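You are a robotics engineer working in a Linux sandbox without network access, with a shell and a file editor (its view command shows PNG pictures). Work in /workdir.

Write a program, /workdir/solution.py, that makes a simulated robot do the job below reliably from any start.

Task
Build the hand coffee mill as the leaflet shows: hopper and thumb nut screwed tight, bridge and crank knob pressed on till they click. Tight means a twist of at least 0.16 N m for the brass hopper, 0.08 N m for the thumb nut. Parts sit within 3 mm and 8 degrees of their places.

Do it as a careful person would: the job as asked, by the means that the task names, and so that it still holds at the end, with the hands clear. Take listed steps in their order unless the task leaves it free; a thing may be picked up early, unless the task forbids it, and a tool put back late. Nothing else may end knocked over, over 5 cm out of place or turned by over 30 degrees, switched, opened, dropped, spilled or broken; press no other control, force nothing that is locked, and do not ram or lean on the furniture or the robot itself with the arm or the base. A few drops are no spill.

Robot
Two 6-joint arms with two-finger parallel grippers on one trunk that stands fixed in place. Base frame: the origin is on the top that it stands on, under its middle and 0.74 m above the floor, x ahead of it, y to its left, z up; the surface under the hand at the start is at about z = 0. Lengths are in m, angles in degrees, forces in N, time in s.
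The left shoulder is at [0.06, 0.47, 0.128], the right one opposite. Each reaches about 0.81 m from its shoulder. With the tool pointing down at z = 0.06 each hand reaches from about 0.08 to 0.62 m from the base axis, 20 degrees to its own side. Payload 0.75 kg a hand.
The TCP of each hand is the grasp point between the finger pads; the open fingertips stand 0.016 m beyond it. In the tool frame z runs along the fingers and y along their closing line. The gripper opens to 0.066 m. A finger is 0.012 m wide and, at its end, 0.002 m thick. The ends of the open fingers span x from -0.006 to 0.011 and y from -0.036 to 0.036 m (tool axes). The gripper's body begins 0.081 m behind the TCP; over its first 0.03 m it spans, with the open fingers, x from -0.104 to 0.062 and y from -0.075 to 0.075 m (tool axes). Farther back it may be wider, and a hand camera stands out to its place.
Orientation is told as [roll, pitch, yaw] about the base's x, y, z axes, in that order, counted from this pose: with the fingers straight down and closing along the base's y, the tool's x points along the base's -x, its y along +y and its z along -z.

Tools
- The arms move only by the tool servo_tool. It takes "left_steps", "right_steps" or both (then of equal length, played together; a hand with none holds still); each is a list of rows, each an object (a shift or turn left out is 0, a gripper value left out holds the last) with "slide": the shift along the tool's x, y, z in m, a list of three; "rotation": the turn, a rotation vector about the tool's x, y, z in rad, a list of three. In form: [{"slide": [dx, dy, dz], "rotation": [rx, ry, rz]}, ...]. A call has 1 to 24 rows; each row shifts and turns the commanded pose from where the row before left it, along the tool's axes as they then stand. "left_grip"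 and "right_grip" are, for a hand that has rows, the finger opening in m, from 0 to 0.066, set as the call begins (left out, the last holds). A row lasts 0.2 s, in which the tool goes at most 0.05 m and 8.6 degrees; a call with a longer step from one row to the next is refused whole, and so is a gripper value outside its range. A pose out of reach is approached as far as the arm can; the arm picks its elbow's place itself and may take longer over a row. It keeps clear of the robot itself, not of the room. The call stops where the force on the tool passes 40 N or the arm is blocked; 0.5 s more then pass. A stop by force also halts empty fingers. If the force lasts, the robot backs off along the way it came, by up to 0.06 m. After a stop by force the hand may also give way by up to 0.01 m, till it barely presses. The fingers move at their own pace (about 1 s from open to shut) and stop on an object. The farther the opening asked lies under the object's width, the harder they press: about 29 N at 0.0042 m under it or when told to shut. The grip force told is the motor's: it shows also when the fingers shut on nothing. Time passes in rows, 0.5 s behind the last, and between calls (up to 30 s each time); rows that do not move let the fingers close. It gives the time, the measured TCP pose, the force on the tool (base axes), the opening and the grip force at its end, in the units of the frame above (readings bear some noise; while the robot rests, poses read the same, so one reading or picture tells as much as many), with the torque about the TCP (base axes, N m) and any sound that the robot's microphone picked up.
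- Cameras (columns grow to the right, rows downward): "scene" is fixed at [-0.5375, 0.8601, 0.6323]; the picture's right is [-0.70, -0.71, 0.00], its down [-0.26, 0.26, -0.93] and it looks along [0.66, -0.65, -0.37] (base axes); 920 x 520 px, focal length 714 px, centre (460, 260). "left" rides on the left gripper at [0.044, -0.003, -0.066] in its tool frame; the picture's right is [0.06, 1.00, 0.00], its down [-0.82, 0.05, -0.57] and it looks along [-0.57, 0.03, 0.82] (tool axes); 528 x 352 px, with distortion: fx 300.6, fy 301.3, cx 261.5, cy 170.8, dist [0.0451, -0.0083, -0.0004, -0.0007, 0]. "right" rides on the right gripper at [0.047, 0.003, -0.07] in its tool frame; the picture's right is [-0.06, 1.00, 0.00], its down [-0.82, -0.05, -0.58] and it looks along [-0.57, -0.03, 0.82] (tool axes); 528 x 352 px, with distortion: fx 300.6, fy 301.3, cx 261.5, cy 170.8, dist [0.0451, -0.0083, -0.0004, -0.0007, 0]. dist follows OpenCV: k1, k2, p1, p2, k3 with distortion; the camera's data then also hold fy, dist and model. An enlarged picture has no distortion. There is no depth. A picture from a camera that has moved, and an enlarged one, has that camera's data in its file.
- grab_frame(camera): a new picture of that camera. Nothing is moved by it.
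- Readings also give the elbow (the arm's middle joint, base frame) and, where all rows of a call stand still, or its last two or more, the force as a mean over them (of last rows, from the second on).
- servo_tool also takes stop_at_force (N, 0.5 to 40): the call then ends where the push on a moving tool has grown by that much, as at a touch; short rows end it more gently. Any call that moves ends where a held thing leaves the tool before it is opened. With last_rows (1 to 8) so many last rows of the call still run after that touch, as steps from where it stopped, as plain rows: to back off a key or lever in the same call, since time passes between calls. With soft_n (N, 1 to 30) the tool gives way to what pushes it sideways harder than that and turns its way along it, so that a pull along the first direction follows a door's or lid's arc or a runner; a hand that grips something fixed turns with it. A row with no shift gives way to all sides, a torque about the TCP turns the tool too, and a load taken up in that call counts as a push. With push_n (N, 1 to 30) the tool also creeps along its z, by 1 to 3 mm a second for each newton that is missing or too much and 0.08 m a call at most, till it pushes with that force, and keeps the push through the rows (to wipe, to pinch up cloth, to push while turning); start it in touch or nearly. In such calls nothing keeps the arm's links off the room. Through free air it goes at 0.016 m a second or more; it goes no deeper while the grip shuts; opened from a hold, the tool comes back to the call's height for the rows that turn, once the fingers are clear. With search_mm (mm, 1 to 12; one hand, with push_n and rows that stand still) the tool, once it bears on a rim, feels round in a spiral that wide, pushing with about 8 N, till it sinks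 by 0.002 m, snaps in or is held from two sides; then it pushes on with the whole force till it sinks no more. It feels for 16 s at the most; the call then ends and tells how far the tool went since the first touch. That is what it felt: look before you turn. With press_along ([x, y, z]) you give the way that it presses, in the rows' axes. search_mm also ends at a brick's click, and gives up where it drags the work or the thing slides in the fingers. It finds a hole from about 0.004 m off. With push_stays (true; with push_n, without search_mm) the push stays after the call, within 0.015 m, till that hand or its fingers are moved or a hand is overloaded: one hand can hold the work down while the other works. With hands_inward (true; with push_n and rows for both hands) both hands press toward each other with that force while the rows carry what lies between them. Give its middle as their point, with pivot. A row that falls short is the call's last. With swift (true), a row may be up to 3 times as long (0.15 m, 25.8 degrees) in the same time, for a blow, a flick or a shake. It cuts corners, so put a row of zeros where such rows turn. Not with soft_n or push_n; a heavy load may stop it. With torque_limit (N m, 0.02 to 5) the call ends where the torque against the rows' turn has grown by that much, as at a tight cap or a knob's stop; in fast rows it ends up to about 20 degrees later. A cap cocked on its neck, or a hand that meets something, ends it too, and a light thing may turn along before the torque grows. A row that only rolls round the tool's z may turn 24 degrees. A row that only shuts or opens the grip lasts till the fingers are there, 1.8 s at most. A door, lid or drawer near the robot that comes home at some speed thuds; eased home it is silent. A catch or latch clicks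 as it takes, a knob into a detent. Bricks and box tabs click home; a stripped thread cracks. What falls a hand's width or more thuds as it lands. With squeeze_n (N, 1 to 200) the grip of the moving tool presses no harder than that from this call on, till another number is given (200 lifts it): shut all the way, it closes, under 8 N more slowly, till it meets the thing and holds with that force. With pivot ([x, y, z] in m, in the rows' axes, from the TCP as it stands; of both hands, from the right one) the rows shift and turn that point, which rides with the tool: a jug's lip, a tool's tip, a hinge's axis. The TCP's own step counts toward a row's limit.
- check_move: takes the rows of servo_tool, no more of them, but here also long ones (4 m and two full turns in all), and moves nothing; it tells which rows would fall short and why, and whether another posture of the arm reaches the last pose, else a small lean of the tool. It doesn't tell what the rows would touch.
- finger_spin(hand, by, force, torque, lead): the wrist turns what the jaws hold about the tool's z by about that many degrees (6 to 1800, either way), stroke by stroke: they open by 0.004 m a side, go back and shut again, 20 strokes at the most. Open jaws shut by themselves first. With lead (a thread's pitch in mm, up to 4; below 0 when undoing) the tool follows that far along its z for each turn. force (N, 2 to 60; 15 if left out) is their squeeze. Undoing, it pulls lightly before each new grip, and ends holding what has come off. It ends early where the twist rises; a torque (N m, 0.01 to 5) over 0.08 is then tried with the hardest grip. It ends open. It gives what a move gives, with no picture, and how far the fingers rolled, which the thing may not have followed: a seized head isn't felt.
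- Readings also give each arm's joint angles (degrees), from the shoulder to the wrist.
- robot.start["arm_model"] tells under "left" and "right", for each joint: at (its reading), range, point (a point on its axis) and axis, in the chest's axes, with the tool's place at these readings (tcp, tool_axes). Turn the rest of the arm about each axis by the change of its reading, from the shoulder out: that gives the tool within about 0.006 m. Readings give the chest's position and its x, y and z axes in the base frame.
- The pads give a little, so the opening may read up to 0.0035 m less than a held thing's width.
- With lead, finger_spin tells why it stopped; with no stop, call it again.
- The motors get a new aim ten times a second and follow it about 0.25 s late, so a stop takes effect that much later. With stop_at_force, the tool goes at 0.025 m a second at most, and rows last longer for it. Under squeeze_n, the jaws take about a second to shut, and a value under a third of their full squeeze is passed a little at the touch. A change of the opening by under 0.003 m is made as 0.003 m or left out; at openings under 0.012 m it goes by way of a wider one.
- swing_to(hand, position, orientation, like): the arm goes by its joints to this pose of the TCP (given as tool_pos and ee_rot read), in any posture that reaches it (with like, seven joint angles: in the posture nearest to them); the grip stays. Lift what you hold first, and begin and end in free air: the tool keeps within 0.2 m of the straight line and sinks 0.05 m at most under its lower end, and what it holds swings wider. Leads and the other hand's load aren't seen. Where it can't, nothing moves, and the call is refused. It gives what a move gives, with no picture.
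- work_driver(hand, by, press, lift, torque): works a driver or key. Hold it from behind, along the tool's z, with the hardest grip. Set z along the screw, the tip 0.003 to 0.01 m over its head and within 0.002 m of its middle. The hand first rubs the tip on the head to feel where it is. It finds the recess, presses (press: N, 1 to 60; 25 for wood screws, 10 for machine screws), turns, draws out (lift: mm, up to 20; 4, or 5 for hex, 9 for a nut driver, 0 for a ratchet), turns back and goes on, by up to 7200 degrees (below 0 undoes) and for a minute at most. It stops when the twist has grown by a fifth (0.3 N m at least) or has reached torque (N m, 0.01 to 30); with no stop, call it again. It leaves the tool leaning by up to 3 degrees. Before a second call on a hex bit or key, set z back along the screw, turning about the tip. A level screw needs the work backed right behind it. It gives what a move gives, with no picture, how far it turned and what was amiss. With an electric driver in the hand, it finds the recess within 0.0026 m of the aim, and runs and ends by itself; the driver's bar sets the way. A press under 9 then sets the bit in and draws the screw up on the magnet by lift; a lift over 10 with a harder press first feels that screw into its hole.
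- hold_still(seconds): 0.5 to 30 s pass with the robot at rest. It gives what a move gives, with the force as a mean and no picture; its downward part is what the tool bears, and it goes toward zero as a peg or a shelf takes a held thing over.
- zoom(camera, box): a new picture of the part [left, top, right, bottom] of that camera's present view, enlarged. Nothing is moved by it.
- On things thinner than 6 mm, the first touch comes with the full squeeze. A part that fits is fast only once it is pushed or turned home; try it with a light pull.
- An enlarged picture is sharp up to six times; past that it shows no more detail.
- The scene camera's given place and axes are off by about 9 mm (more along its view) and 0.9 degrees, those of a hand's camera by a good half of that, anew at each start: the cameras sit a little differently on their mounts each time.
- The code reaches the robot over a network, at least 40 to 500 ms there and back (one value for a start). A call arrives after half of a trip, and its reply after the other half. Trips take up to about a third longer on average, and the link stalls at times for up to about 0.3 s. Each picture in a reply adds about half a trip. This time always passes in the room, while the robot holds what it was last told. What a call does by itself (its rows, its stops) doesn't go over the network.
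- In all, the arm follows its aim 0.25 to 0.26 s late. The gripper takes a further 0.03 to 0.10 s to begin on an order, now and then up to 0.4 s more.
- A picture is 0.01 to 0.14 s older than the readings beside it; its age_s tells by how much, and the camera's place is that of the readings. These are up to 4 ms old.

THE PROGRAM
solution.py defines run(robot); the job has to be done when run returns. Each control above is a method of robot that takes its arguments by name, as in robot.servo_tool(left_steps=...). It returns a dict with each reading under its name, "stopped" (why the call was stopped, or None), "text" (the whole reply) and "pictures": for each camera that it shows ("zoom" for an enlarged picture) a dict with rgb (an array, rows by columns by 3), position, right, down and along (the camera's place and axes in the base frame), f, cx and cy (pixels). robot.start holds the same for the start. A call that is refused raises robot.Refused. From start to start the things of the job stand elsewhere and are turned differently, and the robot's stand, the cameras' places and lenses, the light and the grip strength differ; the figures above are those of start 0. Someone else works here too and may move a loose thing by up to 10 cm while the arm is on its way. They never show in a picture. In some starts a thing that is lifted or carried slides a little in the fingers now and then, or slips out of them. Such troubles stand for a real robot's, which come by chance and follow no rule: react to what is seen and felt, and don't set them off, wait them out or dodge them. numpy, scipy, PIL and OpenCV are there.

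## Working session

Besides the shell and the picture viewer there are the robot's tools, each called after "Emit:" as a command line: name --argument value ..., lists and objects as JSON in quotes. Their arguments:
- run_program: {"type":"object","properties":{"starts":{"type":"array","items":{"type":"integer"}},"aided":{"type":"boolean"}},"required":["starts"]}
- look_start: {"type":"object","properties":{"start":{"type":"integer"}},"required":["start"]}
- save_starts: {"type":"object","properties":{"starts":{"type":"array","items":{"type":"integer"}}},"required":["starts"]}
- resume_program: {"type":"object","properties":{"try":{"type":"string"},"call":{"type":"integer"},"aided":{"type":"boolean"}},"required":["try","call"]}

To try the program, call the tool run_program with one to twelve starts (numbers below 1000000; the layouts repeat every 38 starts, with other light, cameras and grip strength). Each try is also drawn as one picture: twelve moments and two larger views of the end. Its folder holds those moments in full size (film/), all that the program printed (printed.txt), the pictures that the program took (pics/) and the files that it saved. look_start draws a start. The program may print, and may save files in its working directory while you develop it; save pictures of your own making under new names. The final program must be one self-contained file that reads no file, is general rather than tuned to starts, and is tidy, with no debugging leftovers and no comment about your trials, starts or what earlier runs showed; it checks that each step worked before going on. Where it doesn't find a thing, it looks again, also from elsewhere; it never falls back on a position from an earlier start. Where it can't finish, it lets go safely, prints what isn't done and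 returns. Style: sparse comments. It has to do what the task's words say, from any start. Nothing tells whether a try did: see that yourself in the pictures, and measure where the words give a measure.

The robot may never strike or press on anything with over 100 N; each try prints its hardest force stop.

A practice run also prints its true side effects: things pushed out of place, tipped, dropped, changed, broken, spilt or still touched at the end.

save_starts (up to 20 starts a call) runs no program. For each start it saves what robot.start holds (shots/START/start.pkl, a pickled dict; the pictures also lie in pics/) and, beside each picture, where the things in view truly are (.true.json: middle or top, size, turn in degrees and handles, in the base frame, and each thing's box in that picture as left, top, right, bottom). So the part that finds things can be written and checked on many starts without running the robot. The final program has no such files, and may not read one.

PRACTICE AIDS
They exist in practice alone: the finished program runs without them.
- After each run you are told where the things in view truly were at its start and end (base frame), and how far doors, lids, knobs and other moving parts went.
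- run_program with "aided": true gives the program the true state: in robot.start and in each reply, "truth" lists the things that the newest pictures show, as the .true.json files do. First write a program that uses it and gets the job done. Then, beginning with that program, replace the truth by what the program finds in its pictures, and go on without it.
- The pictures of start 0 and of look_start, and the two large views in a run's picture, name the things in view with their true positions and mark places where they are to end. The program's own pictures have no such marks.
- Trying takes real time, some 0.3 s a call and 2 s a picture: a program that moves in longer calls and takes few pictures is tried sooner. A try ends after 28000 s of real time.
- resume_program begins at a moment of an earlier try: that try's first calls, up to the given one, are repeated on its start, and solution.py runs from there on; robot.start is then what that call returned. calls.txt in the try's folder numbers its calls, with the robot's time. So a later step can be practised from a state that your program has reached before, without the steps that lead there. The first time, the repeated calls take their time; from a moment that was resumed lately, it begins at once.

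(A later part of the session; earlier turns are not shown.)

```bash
            for k in kinds:
                fits = best_fits(k, [(view, place, reach)], ROLLS, self.shapes(without))
                for rating, T in [fit for fit in fits if clutter.distances(apply(fit[1], k.middle)[None])[0] > -3 * MM or place[2]][:1]:
                    T, sure = hole_down(view, T) if k is NUT else (T, True)
                    best = max(best, (rating * (1 if sure else 0.8), k, T), key=lambda item: item[0])
                    note(k.name, view, Fit(T, rating, 0, None))  #D
            if best[0] > 0.66 or best[0] < (0.15, 0.3, 0.38, 0)[count]:
                break
        say('examined', kind.name, best[0], best[1] and (best[1].name, apply(best[2], best[1].middle) / MM, tilt_of(best[2]) / DEG))  #D
        return self.rested(Thing(best[1], tidied(*best[1:]))) if best[0] > 0.45 else None

    def rested(self, thing):
        """Sets a part's height so that it stands on the table or a board, where it nearly does."""
        corners = apply(thing.T, thing.kind.shape.corners)
        low = corners[corners[:, 2] < corners[:, 2].min() + 1.5 * MM].mean(0)
        outside, z = self.off_boards(low), corners[:, 2].min()
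        ground = 0.009 * (outside < 0 if abs(outside) > 0.008 else z > 0.004)
        if abs(ground - z) < 0.008:
            thing.T = shifted(thing.T, EZ * (ground - z))
        return thing

    def arm_for(self, kind):
        return self.left if kind in LEFT_PARTS else self.right

    def locate(self, kind):
        """A fresh look at a loose part: where it was last, else all over the table, beginning near there."""
        arm = self.arm_for(kind)
        known = next((thing for thing in self.loose if thing.kind is kind), None)
        last = known.middle if known else np.array([0.3, 0.25 * arm.sign, 0])
        if known:
            thing = self.examine(arm if last[1] * arm.sign > -0.08 else self.other(arm), [kind], last, known)
            self.loose.remove(known)
            if thing:
                self.loose.insert(0, thing)
                return thing
        places = [(arm, x, y) for arm in self.arms for x, y in TILES + OUTER_TILES if arm is self.left or x < 0.5 or y < 0.1]
        for arm, x, y in sorted(places, key=lambda p: norm(last[:2] - (p[1], p[2] * p[0].sign))):
            thing = self.pick_out(arm, kind, [kind], [self.tile(arm, x, y)])
            if thing:
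                return thing
        raise Trouble('the %s is not to be found' % kind.name)
E
cat > src/p8_hands.py <<'E'


# ---------------------------------------------------------------- taking and putting down

PAD = np.array([3.5, 0, 13]) * MM
UPRIGHT = (0, 8, -8, 16, -16)
STEEP = UPRIGHT + (25, -25, 35, -35, 45, -45, 55, -55, 70, -70, 90, -90, 110, -110, 135, -135)
ALL_ROUND = np.arange(0, 360, 20) * DEG


def grip_pose(grip, way, lean):
    """The tool's pose on a part; the more it leans, the higher the pads sit, to keep the fingertips up."""
    x, y, _, tips, top, _ = grip
    height = min(tips + 3 * np.cos(lean) + 5.5 * abs(np.sin(lean)), top - 1.5)
    return pose(np.array([x, y, height]) * MM, hand_turn(way, lean)) @ pose(-PAD)


def strain(arm, *postures):
    """How awkward postures are; without end if one is out of reach."""
    room = min(arm.room(q) for q in postures) / DEG
    return np.inf if room <= 0 else abs(postures[0][5]) / DEG / 40 + abs(postures[0][3]) / DEG / 20 + max(13 - room, 0) / 2


class Grip:
    def __init__(self, cost, over, opening, width, T):
        self.cost, self.over, self.opening, self.width, self.T = cost, over, opening, width, T


class Handler(Bench):
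    def plan_grip(self, arm, thing, leans, usable, failed=()):
        """The best free grip on a part, or None. `usable` gives the cost of going on with it from the part's pose in the hand."""
        kind, space, itself = thing.kind, self.space(arm, [thing]), Space(thing.solids)
        best, later = Grip(np.inf, *[None] * 4), {}
        for lean, (rank, grip) in product(leans, enumerate(kind.grips)):
            for way in range(0, 360, 15) if grip[5] is None else [grip[5]]:
                G = grip_pose(grip, way * DEG, lean * DEG)
                cost = min(abs(lean), 45 + abs(lean) / 10) + 2 * rank + 15 * sum(norm(gap_to(G, old)[3:]) < 0.4 for old in failed)
                key = (lean, rank, 0 if kind.round else way)
                if cost + later.get(key, 0) >= best.cost or (thing.T @ G)[2, 2] > -0.5:
                    continue
                on = arm.solve(thing.T @ G)
                back = np.clip(kind.height - grip[3] * MM, 0.008, 0.035) + 0.012
                over = arm.solve(thing.T @ G @ pose(-back * EZ), on) if arm.room(on) > 0 else None
                cost += strain(arm, on, over)
                if cost + later.get(key, 0) >= best.cost:
                    continue
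                for spare, short in product((12, 7), (0, 2)):
                    opening = min((grip[2] + spare) * MM, OPEN)
                    balls = [arm_balls(arm, on + share * (over - on), opening) for share in (short * MM / back, 0.5, 1)]
                    if space.clearance(np.vstack(balls)) > 0.6 * MM and itself.clearance(balls[0][balls[0][:, 3] > 0]) > 2 * MM:
                        aside = space.clearance(np.vstack([balls[0] + np.r_[4 * MM * level(a), 0] for a in np.arange(4) * np.pi / 2]))
                        cost += 12 - spare + 4 * short + 3 * max(-aside / MM, 0)
                        if cost < best.cost and key not in later:
                            later[key] = usable(arm, inv(G))
                        if cost + later.get(key, 0) < best.cost:
                            best = Grip(cost + later[key], over, opening, grip[2] * MM, G @ pose(-short * MM * EZ))
                        break
        say('grip', kind.name, best.cost, best.over is not None and (np.arccos(-best.T[2, 2]) / DEG, best.opening, best.over / DEG))  #D
        return best if best.over is not None else None

    def plan_put(self, arm, held, target, rise, ahead=0.0, turns=ALL_ROUND, without=()):
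        """The cost and the best turn about the target's axis in which the arm can lower a part onto it."""
        space, options = self.space(arm, without), []
        for turn in turns:
            tool = target @ pose(turn=EZ * turn) @ inv(held)
            low = arm.solve(tool) if tool[2, 2] < -0.5 else None
            if arm.room(low) > 0:
                high = [arm.solve(shifted(tool, rise * EZ - out * tool[:3, 0] * (1, 1, 0)), low) for out in (0, ahead)]
                options.append((strain(arm, low, *high), turn, low, high[0]))
        for cost, turn, *postures in sorted(options, key=lambda option: option[0]):
            if cost < np.inf and min(space.clearance(arm_balls(arm, q)) for q in postures) > -MM:
                return cost, turn
        return np.inf, None

    def close_on(self, arm, thing, grip):
        """Shuts the fingers on a part after a last look. False if it isn't there, or isn't between them."""
        self.go(arm, grip.over, grip.opening)
        kind, loose_tilt = thing.kind, 0.5 if tilt_of(thing.T) < 0.1 * DEG else 4
        view = arm.look(thing.middle, kind.size + 0.024)
        prior = stiffness((8 * MM, 8 * MM, 3 * MM), np.array([loose_tilt, loose_tilt, 4]) * DEG)
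        fit = match(view, kind.shape, thing.T, prior, 0.01, self.shapes([thing]), depths=(1,))
        note(kind.name, view, fit, thing.T)  #D
        if fit.score < 0.38:
            return False
        goal = fit.T @ grip.T
        arm.settle(goal @ pose(EZ * (inv(goal) @ arm.tool())[2, 3]), 0.8 * MM, 3)
        arm.move(goal, 0.05)
        arm.settle(goal, 0.7 * MM, 3)
        say('at grip', (inv(goal) @ arm.tool())[:3, 3] / MM)  #D
        held = inv(arm.tool()) @ fit.T
        arm.grip(0)
        say('gap', arm.gap / MM)  #D
        if not -3.5 * MM < arm.gap - grip.width < 1.5 * MM:
            arm.grip(grip.opening)
            arm.move(goal @ pose(-0.03 * EZ), 0.05)
            return False
        arm.held = Thing(kind, shifted(held, -EY * (held @ grip.T)[1, 3]))
        return True

    def take(self, arm, thing, grip, failed):
        failed.append(grip.T)
        if not self.close_on(arm, thing, grip):
            return False
        self.loose.remove(thing)
        self.rise(arm, 0.04 if thing.kind is SPINDLE else 0.02)
        self.see_held(arm)
        return True

    def rise(self, arm, by):
        """Lifts the hand straight up; over the mill, till it is above the spindle."""
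        tool = arm.tool()
        lowest = arm_balls(arm, arm.q, held=arm.held)[:, 2].min()
        if self.case and norm((tool[:3, 3] - self.case.middle)[:2]) < 0.045:
            by = max(by, (0.198 if any(part.kind is SPINDLE for part in self.built) else 0.1) - lowest)
        arm.move(shifted(tool, by * EZ), 0.06, learn=False)

    def see_held(self, arm):
        """Measures how the part sits in the fingers, where it may have slid or swung."""
        held = arm.held
        view = arm.look(apply(arm.tool(), held.middle), held.kind.size + 0.016)
        view.blockers.pop()
        axes = np.kron(np.eye(2), view.tool[:3, :3])
        prior = axes @ stiffness((4 * MM, 1 * MM, 4 * MM), (2 * DEG, 8 * DEG, 3 * DEG)) @ axes.T
        fits = []
        for swing in (0, 12, -12, 25, -25):
            start = view.tool @ pose(PAD, EY * swing * DEG) @ pose(-PAD) @ held.T
            fits.append(match(view, held.kind.shape, start, prior, 0.008 if swing else 0.004, depths=(1,)))
            if fits[0].score > 0.6:
                break
        fit = max(fits, key=lambda fit: fit.score * min(fit.count, 60))
        note(held.kind.name, view, fit, view.tool @ held.T, 'held')  #D
        if fit.score < 0.33:
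            raise Trouble('the %s does not sit well in the fingers' % held.kind.name)
        held.T = inv(view.tool) @ fit.T

    def let_go(self, arm, more=0.009):
        arm.relax()
        arm.grip(arm.gap + more)
        arm.held = None

    def free_spots(self, kind, without):
        """Flat, roomy places in easy reach of the arm that builds with this part."""
        arm = self.arm_for(kind)
        places = np.array([(x, y * arm.sign, 0.012) for x in np.arange(0.06, 0.5, 0.015) for y in np.arange(0.11, 0.4, 0.015)])
        outside, reach = self.off_boards(places), np.hypot(*(places - arm.shoulder)[:, :2].T)
        room = np.minimum(Space(self.clutter(without)).distances(places) - kind.size / 2, 0.07)
        worth = room - 0.3 * abs(reach - 0.36) - (abs(outside) < kind.size / 2 + 0.008)
        places[:, 2], chosen = 0.009 * (outside < 0), []
        for place in places[np.argsort(-worth)]:
            if len(chosen) < 4 and all(norm(place - other) > 0.06 for other in chosen):
                chosen.append(place)
        return chosen

    def plan_lay(self, arm, kind, held, without=()):
        """The cost and the pose of putting a part down: upright if the hand can, else on its side."""
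        for quarter, place in product((0, 1, -1), self.free_spots(kind, without)):
            stance = pose(turn=unit(held[1, :3] * (1, 1, 0)) * quarter * np.pi / 2) @ pose(-kind.middle)
            stance[2, 3] -= apply(stance, kind.shape.corners)[:, 2].min()
            cost, turn = self.plan_put(arm, held @ inv(stance), pose(place), 0.025, without=without)
            if turn is not None:
                return cost + 80 * abs(quarter), pose(place, EZ * turn) @ stance
        return np.inf, None

    def lay_down(self, arm):
        held = arm.held
        target = self.plan_lay(arm, held.kind, held.T)[1]
        if target is None:
            raise Trouble('there is no place to put the %s down' % held.kind.name)
        self.go(arm, arm.solve(shifted(target @ inv(held.T), 0.025 * EZ)))
        arm.move(shifted(target @ inv(held.T), -1.5 * MM * EZ), 0.03, learn=False)
        self.let_go(arm)
        self.loose.insert(0, Thing(held.kind, target))
        arm.move(shifted(arm.tool() @ pose(-0.03 * EZ), 0.01 * EZ), 0.05, learn=False)

    def rearrange(self, thing, failed):
        """Puts a part that lies badly at a free place, and stands it up."""
        for arm in sorted(self.arms, key=lambda arm: norm(thing.middle - arm.shoulder)):
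            self.park(self.other(arm))
            grip = self.plan_grip(arm, thing, STEEP, lambda arm, held: self.plan_lay(arm, thing.kind, held, [thing])[0], failed)
            if grip:
                if self.take(arm, thing, grip, failed):
                    self.lay_down(arm)
                    failed.clear()
                return
        raise Trouble('the %s cannot be gripped where it lies' % thing.kind.name)

    def fetch(self, kind, usable, leans=UPRIGHT):
        arm, failed = self.arm_for(kind), []
        for _ in range(8):
            thing = self.locate(kind)
            grip = self.plan_grip(arm, thing, leans, usable, failed)
            if grip is None:
                self.rearrange(thing, failed)
            elif self.take(arm, thing, grip, failed):
                return arm
        raise Trouble('the %s could not be taken' % kind.name)

    def back_off(self, arm):
        """After trouble: frees the hand, and puts down what it holds."""
        held, arm.busy = arm.held, False
        if held and (held.kind is CASE or arm.gap < 4 * MM):
            arm.held = None
            if held.kind is not CASE:
                below = apply(arm.tool(), held.middle) * (1, 1, 0)
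                self.loose.insert(0, Thing(held.kind, pose(below - held.kind.middle * (1, 1, 0))))
        if arm.parked:
            return
        if not arm.held:
            arm.grip(arm.gap + 0.012)
        if arm.tool()[2, 2] > -0.5:
            arm.move(arm.tool() @ pose(-0.045 * EZ), 0.05, learn=False)
        elif self.space(arm).clearance(arm_balls(arm, arm.q, held=arm.held)) < 0.012:
            self.rise(arm, 0.025)
        if arm.held:
            self.lay_down(arm)
E
cat > src/p9_mill.py <<'E'


# ---------------------------------------------------------------- building the mill

SITE = pose((0.195, 0, 0), EZ * 90 * DEG)
TOP = 0.1885
PIN = 0.078
NUDGES = [(x * MM, y * MM, 0) for x, y in ((0, 0), (0, 0), (1.3, 0), (-1.3, 0), (0, 1.3), (0, -1.3), (0, 0))]
TWISTS = [(0, 0, a * DEG) for a in (0, 20, -20, 10, -10, 30, -30)]


def flattened(T):
    return pose(T[:3, 3] * (1, 1, 0), EZ * heading(T[:3, 0]))


class Mill(Handler):
    def part(self, kind):
        return next((part for part in self.built if part.kind is kind), None)

    def axis(self, z):
        """A pose on the mill's axis; high up it follows the spindle, which leans a little."""
        spindle = self.part(SPINDLE)
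        aside = spindle.T[:2, 2] * np.interp(z, (0.15, 0.172, TOP), (0, 0.092, TOP - 0.08)) if spindle else (0, 0)
        return self.case.T @ pose((*aside, z))

    def upright_at(self, arm, z, x=0.0):
        """The hand, facing as it does, with its fingertips at a height on the axis."""
        return pose(self.axis(z)[:3, 3] + TIP * EZ, hand_turn(heading(-arm.tool()[:3, 0]))) @ pose(-x * EX)

    def tips_height(self, arm):
        return apply(inv(self.case.T) @ arm.tool(), (0.004, 0, TIP))[2]

    # ------------------------------------------------------------ looking at the mill

    def see_mill(self, arm):
        """Corrects the mill's pose for this posture of the arm; if it has been moved, finds it again."""
        firm = [(part.kind.shape, part.T) for part in self.built if part.kind not in (SPINDLE, CRANK, NUT, KNOB)]
        view = arm.look(self.axis(0.06)[:3, 3], 0.19)
        prior = stiffness((4 * MM, 4 * MM, 1.5 * MM), (0.3 * DEG, 0.3 * DEG, 3 * DEG))
        fit = match(view, Group([(CASE.shape, np.eye(4))] + firm), flattened(self.case.T), prior, 0.008)
        note('mill', view, fit, self.case.T)  #D
        if fit.score < 0.3:
            self.seek_case(arm)
            raise Trouble('the mill was not where it had been')
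        self.case.T = fit.T

    def see_part(self, arm, part, starts, prior, reach, middle, size):
        view = arm.look(apply(self.case.T @ part.T, middle), size)
        others = [(thing.kind.shape, thing.T) for thing, own in zip(self.mill(), [None] + self.built) if own is not part]
        fit = max((match(view, part.kind.shape, self.case.T @ part.T @ start, prior, reach, others) for start in starts),
                  key=lambda fit: fit.score * min(fit.count, 40))
        note(part.kind.name, view, fit, self.case.T @ part.T, 'built')  #D
        return fit.score * (fit.count > 15), inv(self.case.T) @ fit.T

    def see_spindle(self, arm):
        spindle = self.part(SPINDLE)
        prior = stiffness((3 * MM, 3 * MM, 0.5 * MM), (1.5 * DEG, 1.5 * DEG, DEG))
        score, T = self.see_part(arm, spindle, [np.eye(4)], prior, 0.006, (0, 0, 0.115), 0.06)
        if score > 0.3:
            turn = rot(turn_between(EZ, apply(T, SPINDLE.height * EZ) - 0.08 * EZ))
            spindle.T = pose(0.08 * EZ, turn) @ pose(-0.0205 * EZ)

    def see_crank(self, arm, spread=8):
        crank = self.part(CRANK)
        starts = [pose(turn=EZ * a * DEG) for a in range(-spread, spread + 1, 4 if spread < 10 else 6)]
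        prior = stiffness((1.5 * MM, 1.5 * MM, MM), (3 * DEG, 3 * DEG, 10 * DEG))
        score, T = self.see_part(arm, crank, starts, prior, 0.003, (0.04, 0, 0.008), 0.13 + 0.001 * spread)
        if score > 0.35:
            crank.T = T
        return score > 0.35

    def view_crank(self, arm):
        for turn, lean, spread in ((0, 15, 36), (35, 10, 60), (-35, 10, 180)):
            self.visit(arm, apply(self.case.T, (0.025, 0, 0.17)), 0.18, turn, lean)
            self.see_mill(arm)
            if self.see_crank(arm, spread):
                return
        raise Trouble('the crank is not to be seen on the mill')

    def looks_seated(self, arm, part):
        self.visit(arm, self.axis(part.T[2, 3] + part.kind.height / 2)[:3, 3], 0.19, 0, 8)
        self.see_mill(arm)
        score, T = self.see_part(arm, part, [np.eye(4), pose(0.005 * EZ)], stiffness(3 * MM, 3 * DEG), 0.004, part.kind.middle,
                                 part.kind.size + 0.02)
        return score > 0.35 and norm(apply(T, part.kind.middle) - part.middle) < 2.5 * MM and tilt_of(T) < 6 * DEG

    # ------------------------------------------------------------ the case and the drawer

    def place_case(self):
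        """Brings the case, which is too heavy to lift, to where both hands reach over it."""
        for _ in range(5):
            off = gap_to(self.case.T, SITE)
            if norm(off[:2]) < 0.016 and abs(off[5]) < 7 * DEG:
                return
            for thing in [thing for thing in self.loose if 0.08 < thing.middle[0] < 0.5 and abs(thing.middle[1]) < 0.095]:
                self.loose.insert(0, self.loose.pop(self.loose.index(thing)))
                self.rearrange(self.locate(thing.kind), [])
            arm = self.slide_case()
            views = ((0, 5, 0.22), (60, 0, 0.22), (-60, 0, 0.22), (-105, 12, 0.24))
            sights = [self.sight_case(arm, *view) for arm in (arm, self.other(arm)) for view in views]
            if not self.built:
                self.face_front(sights)
        raise Trouble('the case will not go to its place')

    def case_path(self):
        """Straight to where there is room to turn, round there, and straight to the site."""
        here = flattened(self.case.T)
        space = Space(self.clutter([self.case]) + [board.solids[0] for board in self.boards])
        rim = np.vstack([Shape().loop(oblong(half, half, z), 10).points for half, z in ((62, 5), (56, 30), (56, 60))] + [CASE.shape.corners[:8]])

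        def path(x, y):
            stops = [here, pose((x, y, 0), here[:3, :3]), pose((x, y, 0), SITE[:3, :3]), SITE]
            return [nudged(a, gap_to(a, b) * share) for a, b in zip(stops, stops[1:]) for share in np.linspace(0, 1, 7)[1:]]

        def worth(place):
            room = [space.distances(apply(T, rim)).min() for T in path(*place)]
            length = norm(here[:2, 3] - place) + norm(SITE[:2, 3] - place)
            return min(*room, 0.015) + np.minimum(room, 0.025).mean() - 0.03 * length - 0.1 * max(place[0] - 0.33, 0)

        return path(*max(product(np.arange(0.195, 0.42, 0.035), np.arange(-0.06, 0.05, 0.012)), key=worth))

    def slide_case(self):
        arm = min(self.arms, key=lambda arm: norm(self.case.middle - arm.shoulder))
        self.sight_case(arm)
        path = self.case_path()
        for legs in (path, path[:6]):
            def usable(arm, held):
                postures = [arm.solve(self.case.T @ inv(held))]
                for T in legs:
                    postures.append(arm.solve(T @ inv(held), postures[-1]) if arm.room(postures[-1]) > 0 else None)
                return strain(arm, *postures) + max(abs(q[5]) / DEG / 20 for q in postures if q is not None)

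            grip = self.plan_grip(arm, self.case, UPRIGHT + (25,), usable)
            if grip:
                break
        if grip and self.close_on(arm, self.case, grip):
            held = arm.held.T
            for T in legs[5::6] + legs[-1:] * 2:
                off = gap_to(flattened(arm.tool() @ held), T)
                say('slide', off / U)  #D
                if norm(off[:2]) > 5 * MM or abs(off[5]) > 2 * DEG:
                    goal = shifted(T, EZ * (arm.tool() @ held)[2, 3]) @ inv(held)
                    arm.move(goal, 0.06, force=5 * EZ + 2 * unit(off[:3]) * min(norm(off[:3]) / 0.015, 1))
                    self.case.T = flattened(arm.tool() @ held)
            self.let_go(arm, OPEN)
            self.rise(arm, 0.04)
            self.calibration.new_stand(self.case.T)
        return arm

    def drawer_at(self, out, up=0.0, aside=0.0, yaw=0.0):
        return self.case.T @ pose(np.array([aside, 38 - out, 14 + up]) * MM, EZ * yaw * DEG) @ pose(-0.045 * EY)

    def slide_drawer(self):
        """One rear corner goes in first; then the drawer is moved over against that side and straightened."""
        def usable(arm, held):
            return self.plan_put(arm, held, self.drawer_at(108, 3), 0.07, turns=[0])[0] + 20 * (held[0, 1] > 0)

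        def move(*where):
            arm.move(self.drawer_at(*where) @ inv(arm.held.T), 0.03, learn=False)
            say('drawer', where, gap_to(self.drawer_at(*where), arm.tool() @ arm.held.T) / U)  #D

        arm = self.fetch(DRAWER, usable)
        self.go(arm, arm.solve(self.drawer_at(115, 85) @ inv(arm.held.T)))
        self.see_mill(arm)
        self.go(arm, arm.solve(self.drawer_at(112, 12) @ inv(arm.held.T)))
        for _ in range(4):
            self.see_held(arm)
            arm.settle(self.drawer_at(107, 3, -4, 8) @ inv(arm.held.T), MM, 2)
            self.see_mill(arm)
            self.see_held(arm)
            arm.settle(self.drawer_at(106, 2.5, -4, 8) @ inv(arm.held.T))
            for where in ((100, 2, -4, 8), (97, 0, -4, 8), (88.5, 0, -4, 8), (88.5, 0, 1.5, 8), (86.5, 0, 1.5, 3), (80, 0, 1, 0), (68,)):
                move(*where)
            if (inv(self.drawer_at(0)) @ arm.tool() @ arm.held.T)[1, 3] > -0.079:
                break
            move(110, 3)
        else:
            raise Trouble('the drawer does not go into its opening')
        move(46)
        self.let_go(arm, OPEN)
        self.built.append(Thing(DRAWER, pose((0, -0.053, 0.014))))
        self.rise(arm, 0.05)

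    def push_drawer(self):
        arm, drawer = self.left, self.part(DRAWER)

        def finger(out, z=0.024):
            return self.case.T @ pose((0, -0.0815 - out, z + TIP), hand_turn(90 * DEG))

        self.go(arm, arm.solve(finger(0.07, 0.08)), 0)
        self.see_mill(arm)
        arm.move(finger(0.07), 0.06)
        arm.settle(finger(0.065), MM, 2)
        arm.move(finger(0), 0.04, learn=False)
        inward = self.case.T[:3, 1]
        for force in (2, 5, 10, 16, 24):
            arm.move(finger(-0.002), 0.03, force=inward * force)
            out = (finger(0) - arm.tool())[:3, 3] @ inward
            say('drawer out', force, out / MM)  #D
            if out < MM:
                break
        arm.move(finger(out + 0.02), 0.05, learn=False)
        self.rise(arm, 0.07)
        drawer.T = pose((0, -0.0065, 0.014))
        self.visit(arm, apply(self.case.T, (0, -0.05, 0.035)), 0.2, -105, 12)
        self.see_mill(arm)
        starts = [pose(-EY * out) for out in (0, 0.004, 0.01, 0.02)]
        score, T = self.see_part(arm, drawer, starts, stiffness((MM, 5 * MM, MM), DEG), 0.003, (0, -0.055, 0.02), 0.09)
        if score > 0.4 and T[1, 3] < -0.009:
            drawer.T = T
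            raise Trouble('the drawer is not shut')

    # ------------------------------------------------------------ the parts on the axis

    def lower(self, kind, gates, bottom, target=None, look=None, leans=UPRIGHT, turns=ALL_ROUND):
        """Fetches a part and lowers it through the heights at which it has to find a hole or a shaft."""
        target = target or self.axis
        on_spindle = self.part(SPINDLE) is not None
        start = max(gates[0][0], TOP if on_spindle else 0.092) + 0.012
        ahead = 0.9 * kind.radius + 0.002 if gates[0][0] >= TOP else 0.0

        def plan(arm, held):
            return self.plan_put(arm, held, target(bottom), start - bottom, ahead, turns, [self.case])

        def hand(z, x=0.0, y=0.0, twist=0.0):
            return target(z) @ pose((x, y, 0), EZ * (turn + twist)) @ inv(arm.held.T)

        def height():
            return (inv(target(0)) @ arm.tool() @ arm.held.T)[2, 3]

        def stand_off():
            return shifted(hand(start), -ahead * hand(start)[:3, 0] * (1, 1, 0))

        def look_again(high):
            self.see_mill(arm)
            self.see_held(arm)
            if high and ahead:
                (look or self.see_spindle)(arm)

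        arm = self.fetch(kind, lambda arm, held: plan(arm, held)[0], leans)
        if look:
            self.view_crank(arm)
        turn = plan(arm, arm.held.T)[1]
        if turn is None:
            raise Trouble('the %s is held askew' % kind.name)
        self.go(arm, arm.solve(stand_off()))
        look_again(True)
        arm.move(hand(start - 0.005), 0.04)
        for gate, tries in gates:
            for count, nudge in enumerate(tries):
                if count and not any(nudge):
                    arm.move(hand(start if gate >= TOP else gate + 0.006), 0.04, learn=False)
                    if gate >= TOP:
                        arm.move(stand_off(), 0.04)
                    look_again(gate >= TOP)
                elif count:
                    arm.move(hand(gate + 0.004, *tries[count - 1]), 0.04, learn=False)
                free = gate == gates[0][0]
                arm.move(hand(gate + 0.003, *nudge), 0.04, learn=free)
                if free:
                    arm.settle(hand(gate + 0.003, *nudge))
                say('over', gate, gap_to(hand(gate), arm.tool()) / U)  #D
                arm.move(hand(gate - 0.006, *nudge), 0.03, learn=False)
                say('gate', gate, count, (height() - gate) / MM)  #D
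                if height() < gate - (1.6 if tries is NUDGES else 3.5) * MM:
                    break
            else:
                if gate - bottom > 0.005:
                    raise Trouble('the %s does not go on' % kind.name)
        for z in np.linspace(gate - 0.006, bottom - MM, int((gate - bottom) / 0.025) + 2)[1:]:
            arm.move(hand(z), 0.04, learn=False)
            say('down', z, (height() - z) / MM)  #D
            if height() > z + 0.005:
                break
        return arm, hand, height

    def drive(self, arm, at, height, home, forces=(7, 14, 21, 28)):
        """Pushes down, harder whenever it sticks, till it has been pushed firmly and is home."""
        for force in forces:
            for _ in range(8):
                before = height()
                arm.move(at(before - 0.003), 0.02, force=-EZ * force)
                say('push', force, height() / MM, arm.clicked)  #D
                if before - height() < 1.2 * MM:
                    break
            if force > 20 and home():
                break

    def press(self, arm, kind, now, seat, gap, **options):
        """Presses a part that has been let go with the fingertips, and gives how far above its seat it stays."""
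        arm.move(self.upright_at(arm, now + kind.height + 0.009, 0.004), 0.05, learn=False)
        arm.move(self.upright_at(arm, now + kind.height + 0.006, 0.004), 0.05, gap)
        arm.settle(self.upright_at(arm, now + kind.height + 0.006, 0.004), 0.7 * MM, 3)
        arm.clicked = False

        def above():
            return self.tips_height(arm) - kind.height - seat

        self.drive(arm, lambda z: self.upright_at(arm, z, 0.004), lambda: self.tips_height(arm),
                   lambda: arm.clicked if kind is BRIDGE else above() < 0.8 * MM, **options)
        result = above()
        say('pressed', kind.name, result / MM)  #D
        self.rise(arm, 0.02)
        return result

    def check(self, arm, kind, seat, above):
        """Counts a part as built if it was felt or is seen at its seat; else as a loose part on the mill."""
        part = Thing(kind, pose(seat * EZ))
        self.built.append(part)
        if (above is None or abs(above) > 2 * MM) and not self.looks_seated(arm, part):
            self.built.pop()
            self.loose.insert(0, Thing(kind, self.axis(seat + max(above or 0, 0))))
            raise Trouble('the %s is not in its seat' % kind.name)

    def stack(self, kind, gates, seat, gap, drop=0.0):
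        arm, _, height = self.lower(kind, [(gate, NUDGES) for gate in gates], seat + drop)
        now = height()
        self.let_go(arm)
        self.check(arm, kind, seat, self.press(arm, kind, now, seat, gap))

    def fit_spindle(self):
        arm, hand, height = self.lower(SPINDLE, [(0.084, NUDGES)], 0.079, leans=STEEP[:11])
        self.drive(arm, hand, height, lambda: height() < 0.06)
        self.let_go(arm, 0.014)
        self.built.append(Thing(SPINDLE, pose(0.0595 * EZ)))
        self.rise(arm, 0.02)
        self.built.pop()
        self.check(arm, SPINDLE, 0.0595, None)

    def screw(self, arm, rest, home, pitch, tips, opening, limit, tight, step):
        """Turns a part clockwise stroke by stroke with the last joint, till the twist stays above `tight`."""
        way, push = -arm.sign, 2.5
        for stroke in range(int((rest - home) / pitch * 1.125) + 5):
            z = max(rest - stroke * pitch / 1.125, home) + tips
            self.let_go(arm, opening - arm.gap)
            arm.settle(self.upright_at(arm, z), 0.8 * MM, 3)
            arm.roll(-way * 160 * DEG)
            arm.settle(self.upright_at(arm, z), 0.8 * MM, 3)
            arm.grip(0)
            stopped = arm.roll(way * 160 * DEG, push, torque_limit=limit)
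            say('stroke', stroke, stopped, arm.q[5] / DEG, arm.twist, arm.gap / MM, gap_to(self.upright_at(arm, z), arm.tool())[:3] / MM)  #D
            for _ in range(int(100 / step) if stopped else 0):
                if way * arm.q[5] > 168 * DEG:
                    break
                arm.roll(arm.q[5] + way * step * DEG, push)
                say('  twist', arm.q[5] / DEG, arm.twist, arm.gap / MM)  #D
                if arm.twist > tight:
                    return
        raise Trouble('it does not come tight')

    def put_hopper(self):
        arm, _, _ = self.lower(HOPPER, [(0.09, NUDGES)], 0.086)
        self.let_go(arm, OPEN)
        self.built.append(Thing(HOPPER, pose(0.08 * EZ)))
        self.screw(arm, 0.086, 0.08, 3 * MM, 0.03, OPEN, 0.2, 0.36, 2.5)
        self.let_go(arm, OPEN)
        self.rise(arm, 0.02)
        self.built.pop()
        self.check(arm, HOPPER, 0.08, None)

    def fit_crank(self):
        arm, _, height = self.lower(CRANK, [(TOP, NUDGES), (0.178, TWISTS)], 0.169, turns=[0])
        now = height()
        self.let_go(arm)
        if now > 0.171:
            now = 0.169 + self.press(arm, SPACER, now, 0.169, 0.013)
        self.rise(arm, 0.03)
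        self.check(arm, CRANK, 0.169, now - 0.169)

    def fork(self, angle, out):
        """The left hand lying level, with a finger at each side of the crank's pin."""
        return self.case.T @ pose(level(angle) * PIN + (out, 0, 0.181), hand_turn(np.pi, 80 * DEG)) @ pose(0.003 * EX, EZ * np.pi)

    def hold_crank(self):
        arm, crank = self.left, self.part(CRANK)
        self.view_crank(arm)
        angle = heading(crank.T[:3, 0])
        self.go(arm, arm.solve(self.fork(angle, 0.047)), 0.03)
        arm.settle(self.fork(angle, 0.04), MM, 2)
        arm.move(self.fork(angle, 0.007), 0.04)
        arm.grip(0.014)
        arm.busy = True
        for share in np.linspace(1, 0, int(abs(angle) / (15 * DEG)) + 2)[1:]:
            arm.move(self.fork(angle * share, 0.007), 0.04, learn=False)
        crank.T = pose(turn=-angle * EZ) @ crank.T

    def fit_nut(self):
        """The spindle would turn along, so the left hand holds the crank meanwhile."""
        arm = self.right
        self.fetch(NUT, lambda arm, held: 0.0) if False else None
        self.hold_crank()
        arm, _, _ = self.lower(NUT, [(TOP, NUDGES)], 0.184)
        self.screw(arm, 0.184, 0.1785, MM, 0.004, 0.034, 0.15, 0.19, 4)
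        arm.roll(arm.q[5] + arm.sign * 14 * DEG, 1)
        self.let_go(arm, 0.011)
        above = self.press(arm, NUT, 0.18, 0.1785, 0.008, forces=(5,))
        self.back_off(self.left)
        self.check(arm, NUT, 0.1785, above)

    def pin(self, z):
        return self.case.T @ self.part(CRANK).T @ pose((PIN, 0, z - 0.169))

    def put_knob(self):
        arm, _, _ = self.lower(KNOB, [(0.195, NUDGES)], 0.178, self.pin, self.see_crank, STEEP[:7])
        self.let_go(arm)
        self.built.append(Thing(KNOB, inv(self.case.T) @ self.pin(0.178)))
        arm.move(arm.tool() @ pose(-0.03 * EZ), 0.05, learn=False)

    def click_knob(self):
        """Pressing from above would lever the crank, so the left hand pinches knob and crank together."""
        arm, knob = self.left, self.part(KNOB)

        def pinch(out, T):
            turn = self.case.T[:3, :3] @ hand_turn(np.pi, 88 * DEG) @ rot(-EZ * 90 * DEG)
            return pose(apply(self.case.T @ T, 0.0115 * EZ), turn) @ pose((-0.003, 0, -0.006 - out))

        self.view_crank(arm)
        knob.T = inv(self.case.T) @ self.pin(0.178)
        self.go(arm, arm.solve(pinch(0.045, knob.T)), OPEN)
        score, T = self.see_part(arm, knob, [np.eye(4)], stiffness(3 * MM, 3 * DEG), 0.008, KNOB.middle, 0.07)
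        if score < 0.35:
            self.built.remove(knob)
            raise Trouble('the knob is not on its pin')
        arm.settle(pinch(0.03, T), MM, 2)
        arm.move(pinch(0, T), 0.04)
        arm.settle(pinch(0, T), 0.7 * MM, 3)
        arm.clicked = False
        arm.grip(0)
        arm.grip(None)
        say('pinch', arm.gap / MM, arm.clicked)  #D
        clicked = arm.clicked
        knob.T = pose(turn=-heading(T[:3, 3]) * EZ) @ T
        if abs(heading(T[:3, 3])) > 2 * DEG:
            arm.move(shifted(arm.tool(), self.case.T[:3, :3] @ (knob.T - T)[:3, 3]), 0.03, learn=False)
        self.let_go(arm, OPEN)
        self.back_off(arm)
        if not clicked:
            raise Trouble('the knob has not clicked')

    def fit_drawer(self):
        if not self.part(DRAWER):
            self.slide_drawer()
        self.push_drawer()

    def fit_knob(self):
        if not self.part(KNOB):
            self.put_knob()
        self.click_knob()

    def clear_hands(self):
        for arm in self.arms:
            self.park(arm)

    def steps(self):
        return [('finding the case', self.calibrate),
                ('finding the parts', self.survey),
                ('placing the case', self.place_case),
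                ('the drawer', self.fit_drawer),
                ('the lower bearing', lambda: self.stack(BEARING, [0.08], 0.076, 0.013)),
                ('the spindle', self.fit_spindle),
                ('the cone burr', lambda: self.stack(CONE, [TOP], 0.086, 0.011, 0.008)),
                ('the ring burr', lambda: self.stack(RING, [0.09], 0.08, 0.041)),
                ('the hopper', self.put_hopper),
                ('the bridge', lambda: self.stack(BRIDGE, [TOP, 0.142], 0.136, 0.05, 0.0015)),
                ('the upper bearing', lambda: self.stack(BEARING, [TOP], 0.146, 0.013, 0.004)),
                ('the lid', lambda: self.stack(LID, [TOP], 0.15, 0.02)),
                ('the spacer', lambda: self.stack(SPACER, [TOP], 0.161, 0.011)),
                ('the crank', self.fit_crank),
                ('the thumb nut', self.fit_nut),
                ('the crank knob', self.fit_knob),
                ('clearing the hands', self.clear_hands)]

    def attempt(self, step, troubles):
        """Tries a step a few times, with the hands freed in between."""
        for _ in range(4):
            try:
                step()
                return True
            except troubles as trouble:
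                print('Trouble: %s.' % trouble)
            for arm in self.arms:
                try:
                    self.back_off(arm)
                except troubles as trouble:
                    print('Trouble: %s.' % trouble)
        return False


def run(robot):
    mill, troubles = Mill(robot), (Trouble, robot.Refused)
    steps = mill.steps()
    for number, (_, step) in enumerate(steps):
        if not mill.attempt(step, troubles):
            print('Not done: %s.' % ', '.join(name for name, _ in steps[number:-1]))
            mill.attempt(mill.clear_hands, troubles)
            return
    print('The mill is built.')
E
sed -i '/if False else None/d' src/p9_mill.py
cat > dev/h.py <<'E'
import pickle,glob,time,traceback,builtins
U=np.r_[[MM]*3,[DEG]*3]
_out=None; _robot=None
def fmt(a):
    if isinstance(a,(float,np.floating)): return f'{a:.3f}' if abs(a)<0.25 and a else f'{a:.2f}' if abs(a)<3 else f'{a:.1f}'
    if isinstance(a,np.ndarray): return '['+' '.join(f'{x:.1f}' if abs(a).max()>1.3 else f'{x:.2f}' for x in a.ravel())+']' if a.size else '[]'
    if isinstance(a,tuple): return '('+' '.join(map(fmt,a))+')'
    return str(a)
def say(*a):
    global _out
    _out=_out or open('out.txt','w'); _out.write(' '.join(map(fmt,a))+'\n'); _out.flush()
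def print(*a):
    say('!!',_robot.n,*a); builtins.print(*a)
def note(name,view,fit,was=None,tag='see'):
    _robot.note(view=(name,fit.T,view.camera),q=view.q,side=view.arm.side,gap=view.arm.gap,tool=view.tool,tag=tag,was=was,score=fit.score,held=view.arm.held and (view.arm.held.kind.name,view.arm.held.T))
    say(f' {tag}#{_robot.n}',name,round(fit.score,2),fit.count or '',gap_to(was,fit.T)/U if was is not None else '')
KINDS_BY={k.name:k for k in list(globals().values()) if isinstance(k,Kind)}
class Pk(pickle.Pickler):
    def persistent_id(s,o):
        if isinstance(o,Kind): return ('kind',o.name)
        if isinstance(o,Log): return ('robot',)
        if isinstance(o,type) and globals().get(o.__name__) is o and o.__module__==__name__: return ('class',o.__name__)
def restore(robot,path):
    class Up(pickle.Unpickler):
        def persistent_load(s,p): return KINDS_BY[p[1]] if p[0]=='kind' else robot if p[0]=='robot' else globals()[p[1]]
    b,n=Up(open(path,'rb')).load(); robot.n=n
    return b
def tell():
    if 'truth' not in _robot.start: return
    seen=[t for t in truth(_robot.r.grab_frame(camera='scene'))]; _robot.n+=1
    c=[t for t in seen if t['name']=='mill case']
    if c: say('TRUE',' | '.join(f"{t['name'].split()[-1]} {fmt(np.round((np.array(t['centre'])-(c[0]['centre'] if t is not c[0] else 0))[:2]*1000))} y{t['yaw']:.0f} t{t['tilt']} z{t['foot_top_z'][0]*1000:.0f}..{t['foot_top_z'][1]*1000:.0f}" for t in seen if norm((np.array(t['centre'])-c[0]['centre'])[:2])<0.1))
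def run(robot):
    global _robot
    _robot=robot=Log(robot); t0=time.time()
    mill=restore(robot,f'/workdir/runs/{RESUME[0]}/ck_{RESUME[1]}.pkl') if RESUME else Mill(robot)
    troubles=(Trouble,robot.Refused); steps=mill.steps()
    for number,(name,step) in enumerate(steps):
        if RESUME and number<RESUME[1]: continue
        if number>LAST: break
        Pk(open(f'ck_{number}.pkl','wb')).dump((mill,robot.n)); say('=====',number,name,'call',robot.n,'t',round(time.time()-t0))
        try: ok=mill.attempt(step,troubles)
        except Exception: say(traceback.format_exc()); raise
        if number>1: tell()
        if not ok:
            print('Not done from',name); mill.attempt(mill.clear_hands,troubles); return
    print('The mill is built.' if LAST>15 else 'stopped as asked',robot.n,round(time.time()-t0))
E
cat > dev/build.py <<'E'
"""build.py final | build.py [LAST step] [run folder, first step]"""
import glob,sys
src=''.join(open(f).read() for f in sorted(glob.glob('/workdir/src/p*.py')))
a=sys.argv[1:]
if a==['final']: src=''.join(l for l in src.splitlines(True) if not l.rstrip().endswith('#D'))
else:
    src+='\n\nimport sys; sys.path.insert(0,"/workdir/dev")\nfrom x0 import Log,truth\nLAST=%s; RESUME=%r\n'%(a[0] if a else 99,(a[1],int(a[2])) if len(a)>2 else None)+open('/workdir/dev/h.py').read()
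    if len(a)>2: print([l for l in open(f'/workdir/runs/{a[1]}/out.txt') if l.startswith(f'===== {a[2]} ')])
open('/workdir/solution.py','w').write(src.rstrip()+'\n')
compile(src,'solution.py','exec')
E
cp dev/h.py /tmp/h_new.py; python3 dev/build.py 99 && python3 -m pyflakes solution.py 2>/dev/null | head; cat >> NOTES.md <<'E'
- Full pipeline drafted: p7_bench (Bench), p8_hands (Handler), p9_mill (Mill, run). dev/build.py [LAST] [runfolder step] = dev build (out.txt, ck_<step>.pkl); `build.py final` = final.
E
```

```text
(no output)
```

Emit:
run_program --starts '[14,2]' --aided true

```text
start 14: the program ran to its end; ended at 1282 s after 689 calls; force stops 2, the hardest at 49 N; side effects: none; picture: runs/040_start14/film.png
truly, at the start (base frame, m): mill case middle [0.332, -0.009, 0.045], turned 43.0 degrees; grounds drawer middle [0.245, 0.271, 0.029], turned -90.0 degrees; ball bearing middle [0.173, 0.213, 0.004], turned 102.0 degrees; ball bearing middle [0.225, 0.183, 0.013], turned -171.0 degrees; spindle middle [0.445, 0.348, 0.074], turned -90.0 degrees; cone burr middle [0.479, 0.391, 0.019], turned 158.0 degrees; ring burr middle [0.496, 0.234, 0.022], turned 116.0 degrees; hopper lid middle [0.27, -0.262, 0.015], turned 105.0 degrees; spacer middle [0.081, -0.3, 0.004], turned -41.0 degrees; crank middle [0.336, -0.197, 0.022], turned 2.0 degrees; brass hopper middle [0.403, 0.252, 0.04], turned -73.0 degrees; bearing bridge middle [0.159, -0.158, 0.007], turned 100.0 degrees; thumb nut middle [0.363, -0.305, 0.017], turned 18.0 degrees; crank knob middle [0.42, -0.382, 0.025], turned 144.0 degrees; crank board middle [0.371, -0.256, 0.008], turned -87.0 degrees; burr board middle [0.359, 0.263, 0.017], turned -90.0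 degrees
truly, at the end (base frame, m): mill case middle [0.296, 0.294, 0.045], turned 99.0 degrees; grounds drawer middle [0.324, -0.005, 0.02], turned 85.0 degrees; ball bearing middle [0.299, 0.291, 0.17], turned -131.0 degrees; spindle middle [0.296, 0.293, 0.141], turned -8.0 degrees; ring burr middle [0.296, 0.294, 0.093], turned 77.0 degrees; hopper lid middle [0.27, -0.262, 0.015], turned 105.0 degrees; spacer middle [0.081, -0.3, 0.004], turned -41.0 degrees; crank middle [0.336, -0.197, 0.022], turned 2.0 degrees; brass hopper middle [0.296, 0.294, 0.111], turned -103.0 degrees; bearing bridge middle [0.296, 0.294, 0.143], turned -180.0 degrees; thumb nut middle [0.363, -0.305, 0.017], turned 18.0 degrees; crank knob middle [0.42, -0.382, 0.025], turned 144.0 degrees; crank board middle [0.371, -0.256, 0.008], turned -87.0 degrees; burr board middle [0.503, 0.419, 0.017], turned -123.0 degrees; mill leaflet middle [0.63, -0.275, 0.133], turned -90.0 degrees
Trouble: the case will not go to its place.
Trouble: the mill was not where it had been.
Trouble: the bearing is not in its seat.
Trouble: the left arm stopped in row 10 (left hand): the held thing left the tool.
Trouble: the left arm stopped in row 13 (left hand): the force on the tool passed its limit at 49 N (the readings are from after the stop).
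Trouble: the left arm stopped in row 11 (left hand): the held thing left the tool.
Trouble: the left arm stopped in row 9 (left hand): the force on the tool passed its limit at 40 N (the readings are from after the stop).
Not done from the upper bearing

start 2: the program ran to its end; ended at 1074 s after 531 calls; force stops 0; side effects: none; picture: runs/040_start2/film.png
truly, at the start (base frame, m): mill case middle [0.337, -0.027, 0.045], turned -166.0 degrees; grounds drawer middle [0.287, 0.38, 0.029], turned -54.0 degrees; ball bearing middle [0.109, 0.156, 0.004], turned 152.0 degrees; ball bearing middle [0.165, 0.167, 0.004], turned 108.0 degrees; spindle middle [0.445, 0.345, 0.074], turned -90.0 degrees; cone burr middle [0.372, 0.266, 0.019], turned -52.0 degrees; ring burr middle [0.469, 0.12, 0.019], turned -144.0 degrees; hopper lid middle [0.111, -0.322, 0.006], turned -52.0 degrees; spacer middle [0.197, -0.321, 0.004], turned 99.0 degrees; crank middle [0.326, -0.339, 0.022], turned -69.0 degrees; brass hopper middle [0.493, 0.231, 0.04], turned -153.0 degrees; bearing bridge middle [0.201, -0.212, 0.008], turned -78.0 degrees; thumb nut middle [0.503, -0.265, 0.017], turned -167.0 degrees; crank knob middle [0.417, -0.148, 0.016], turned -120.0 degrees; crank board middle [0.369, -0.313, 0.008], turned -89.0 degrees; burr board middle [0.36, 0.26, 0.017], turned -90.0 degrees
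truly, at the end (base frame, m): mill case middle [0.195, 0.0, 0.045], turned 84.0 degrees; ball bearing middle [0.202, -0.19, 0.024], turned -160.0 degrees; ball bearing middle [0.165, 0.167, 0.004], turned 108.0 degrees; spindle middle [0.21, -0.146, 0.015], turned 172.0 degrees; cone burr middle [0.372, 0.266, 0.019], turned -52.0 degrees; ring burr middle [0.469, 0.12, 0.019], turned -144.0 degrees; hopper lid middle [0.111, -0.322, 0.006], turned -52.0 degrees; spacer middle [0.197, -0.321, 0.004], turned 99.0 degrees; crank middle [0.326, -0.339, 0.022], turned -69.0 degrees; brass hopper middle [0.493, 0.231, 0.04], turned -153.0 degrees; bearing bridge middle [0.197, -0.224, 0.007], turned -86.0 degrees; thumb nut middle [0.503, -0.265, 0.017], turned -167.0 degrees; crank knob middle [0.417, -0.148, 0.016], turned -120.0 degrees; crank board middle [0.369, -0.313, 0.008], turned -89.0 degrees; burr board middle [0.36, 0.26, 0.017], turned -90.0 degrees; mill leaflet middle [0.632, -0.27, 0.133], turned -90.0 degrees
Trouble: the right arm stopped in row 16 (right hand): the held thing left the tool.
Trouble: the right arm stopped in row 17 (right hand): the held thing left the tool.
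Trouble: the spindle is not in its seat.
Trouble: the spindle is not in its seat.
Trouble: the spindle cannot be gripped where it lies.
Trouble: the spindle cannot be gripped where it lies.
Not done from the spindle
```

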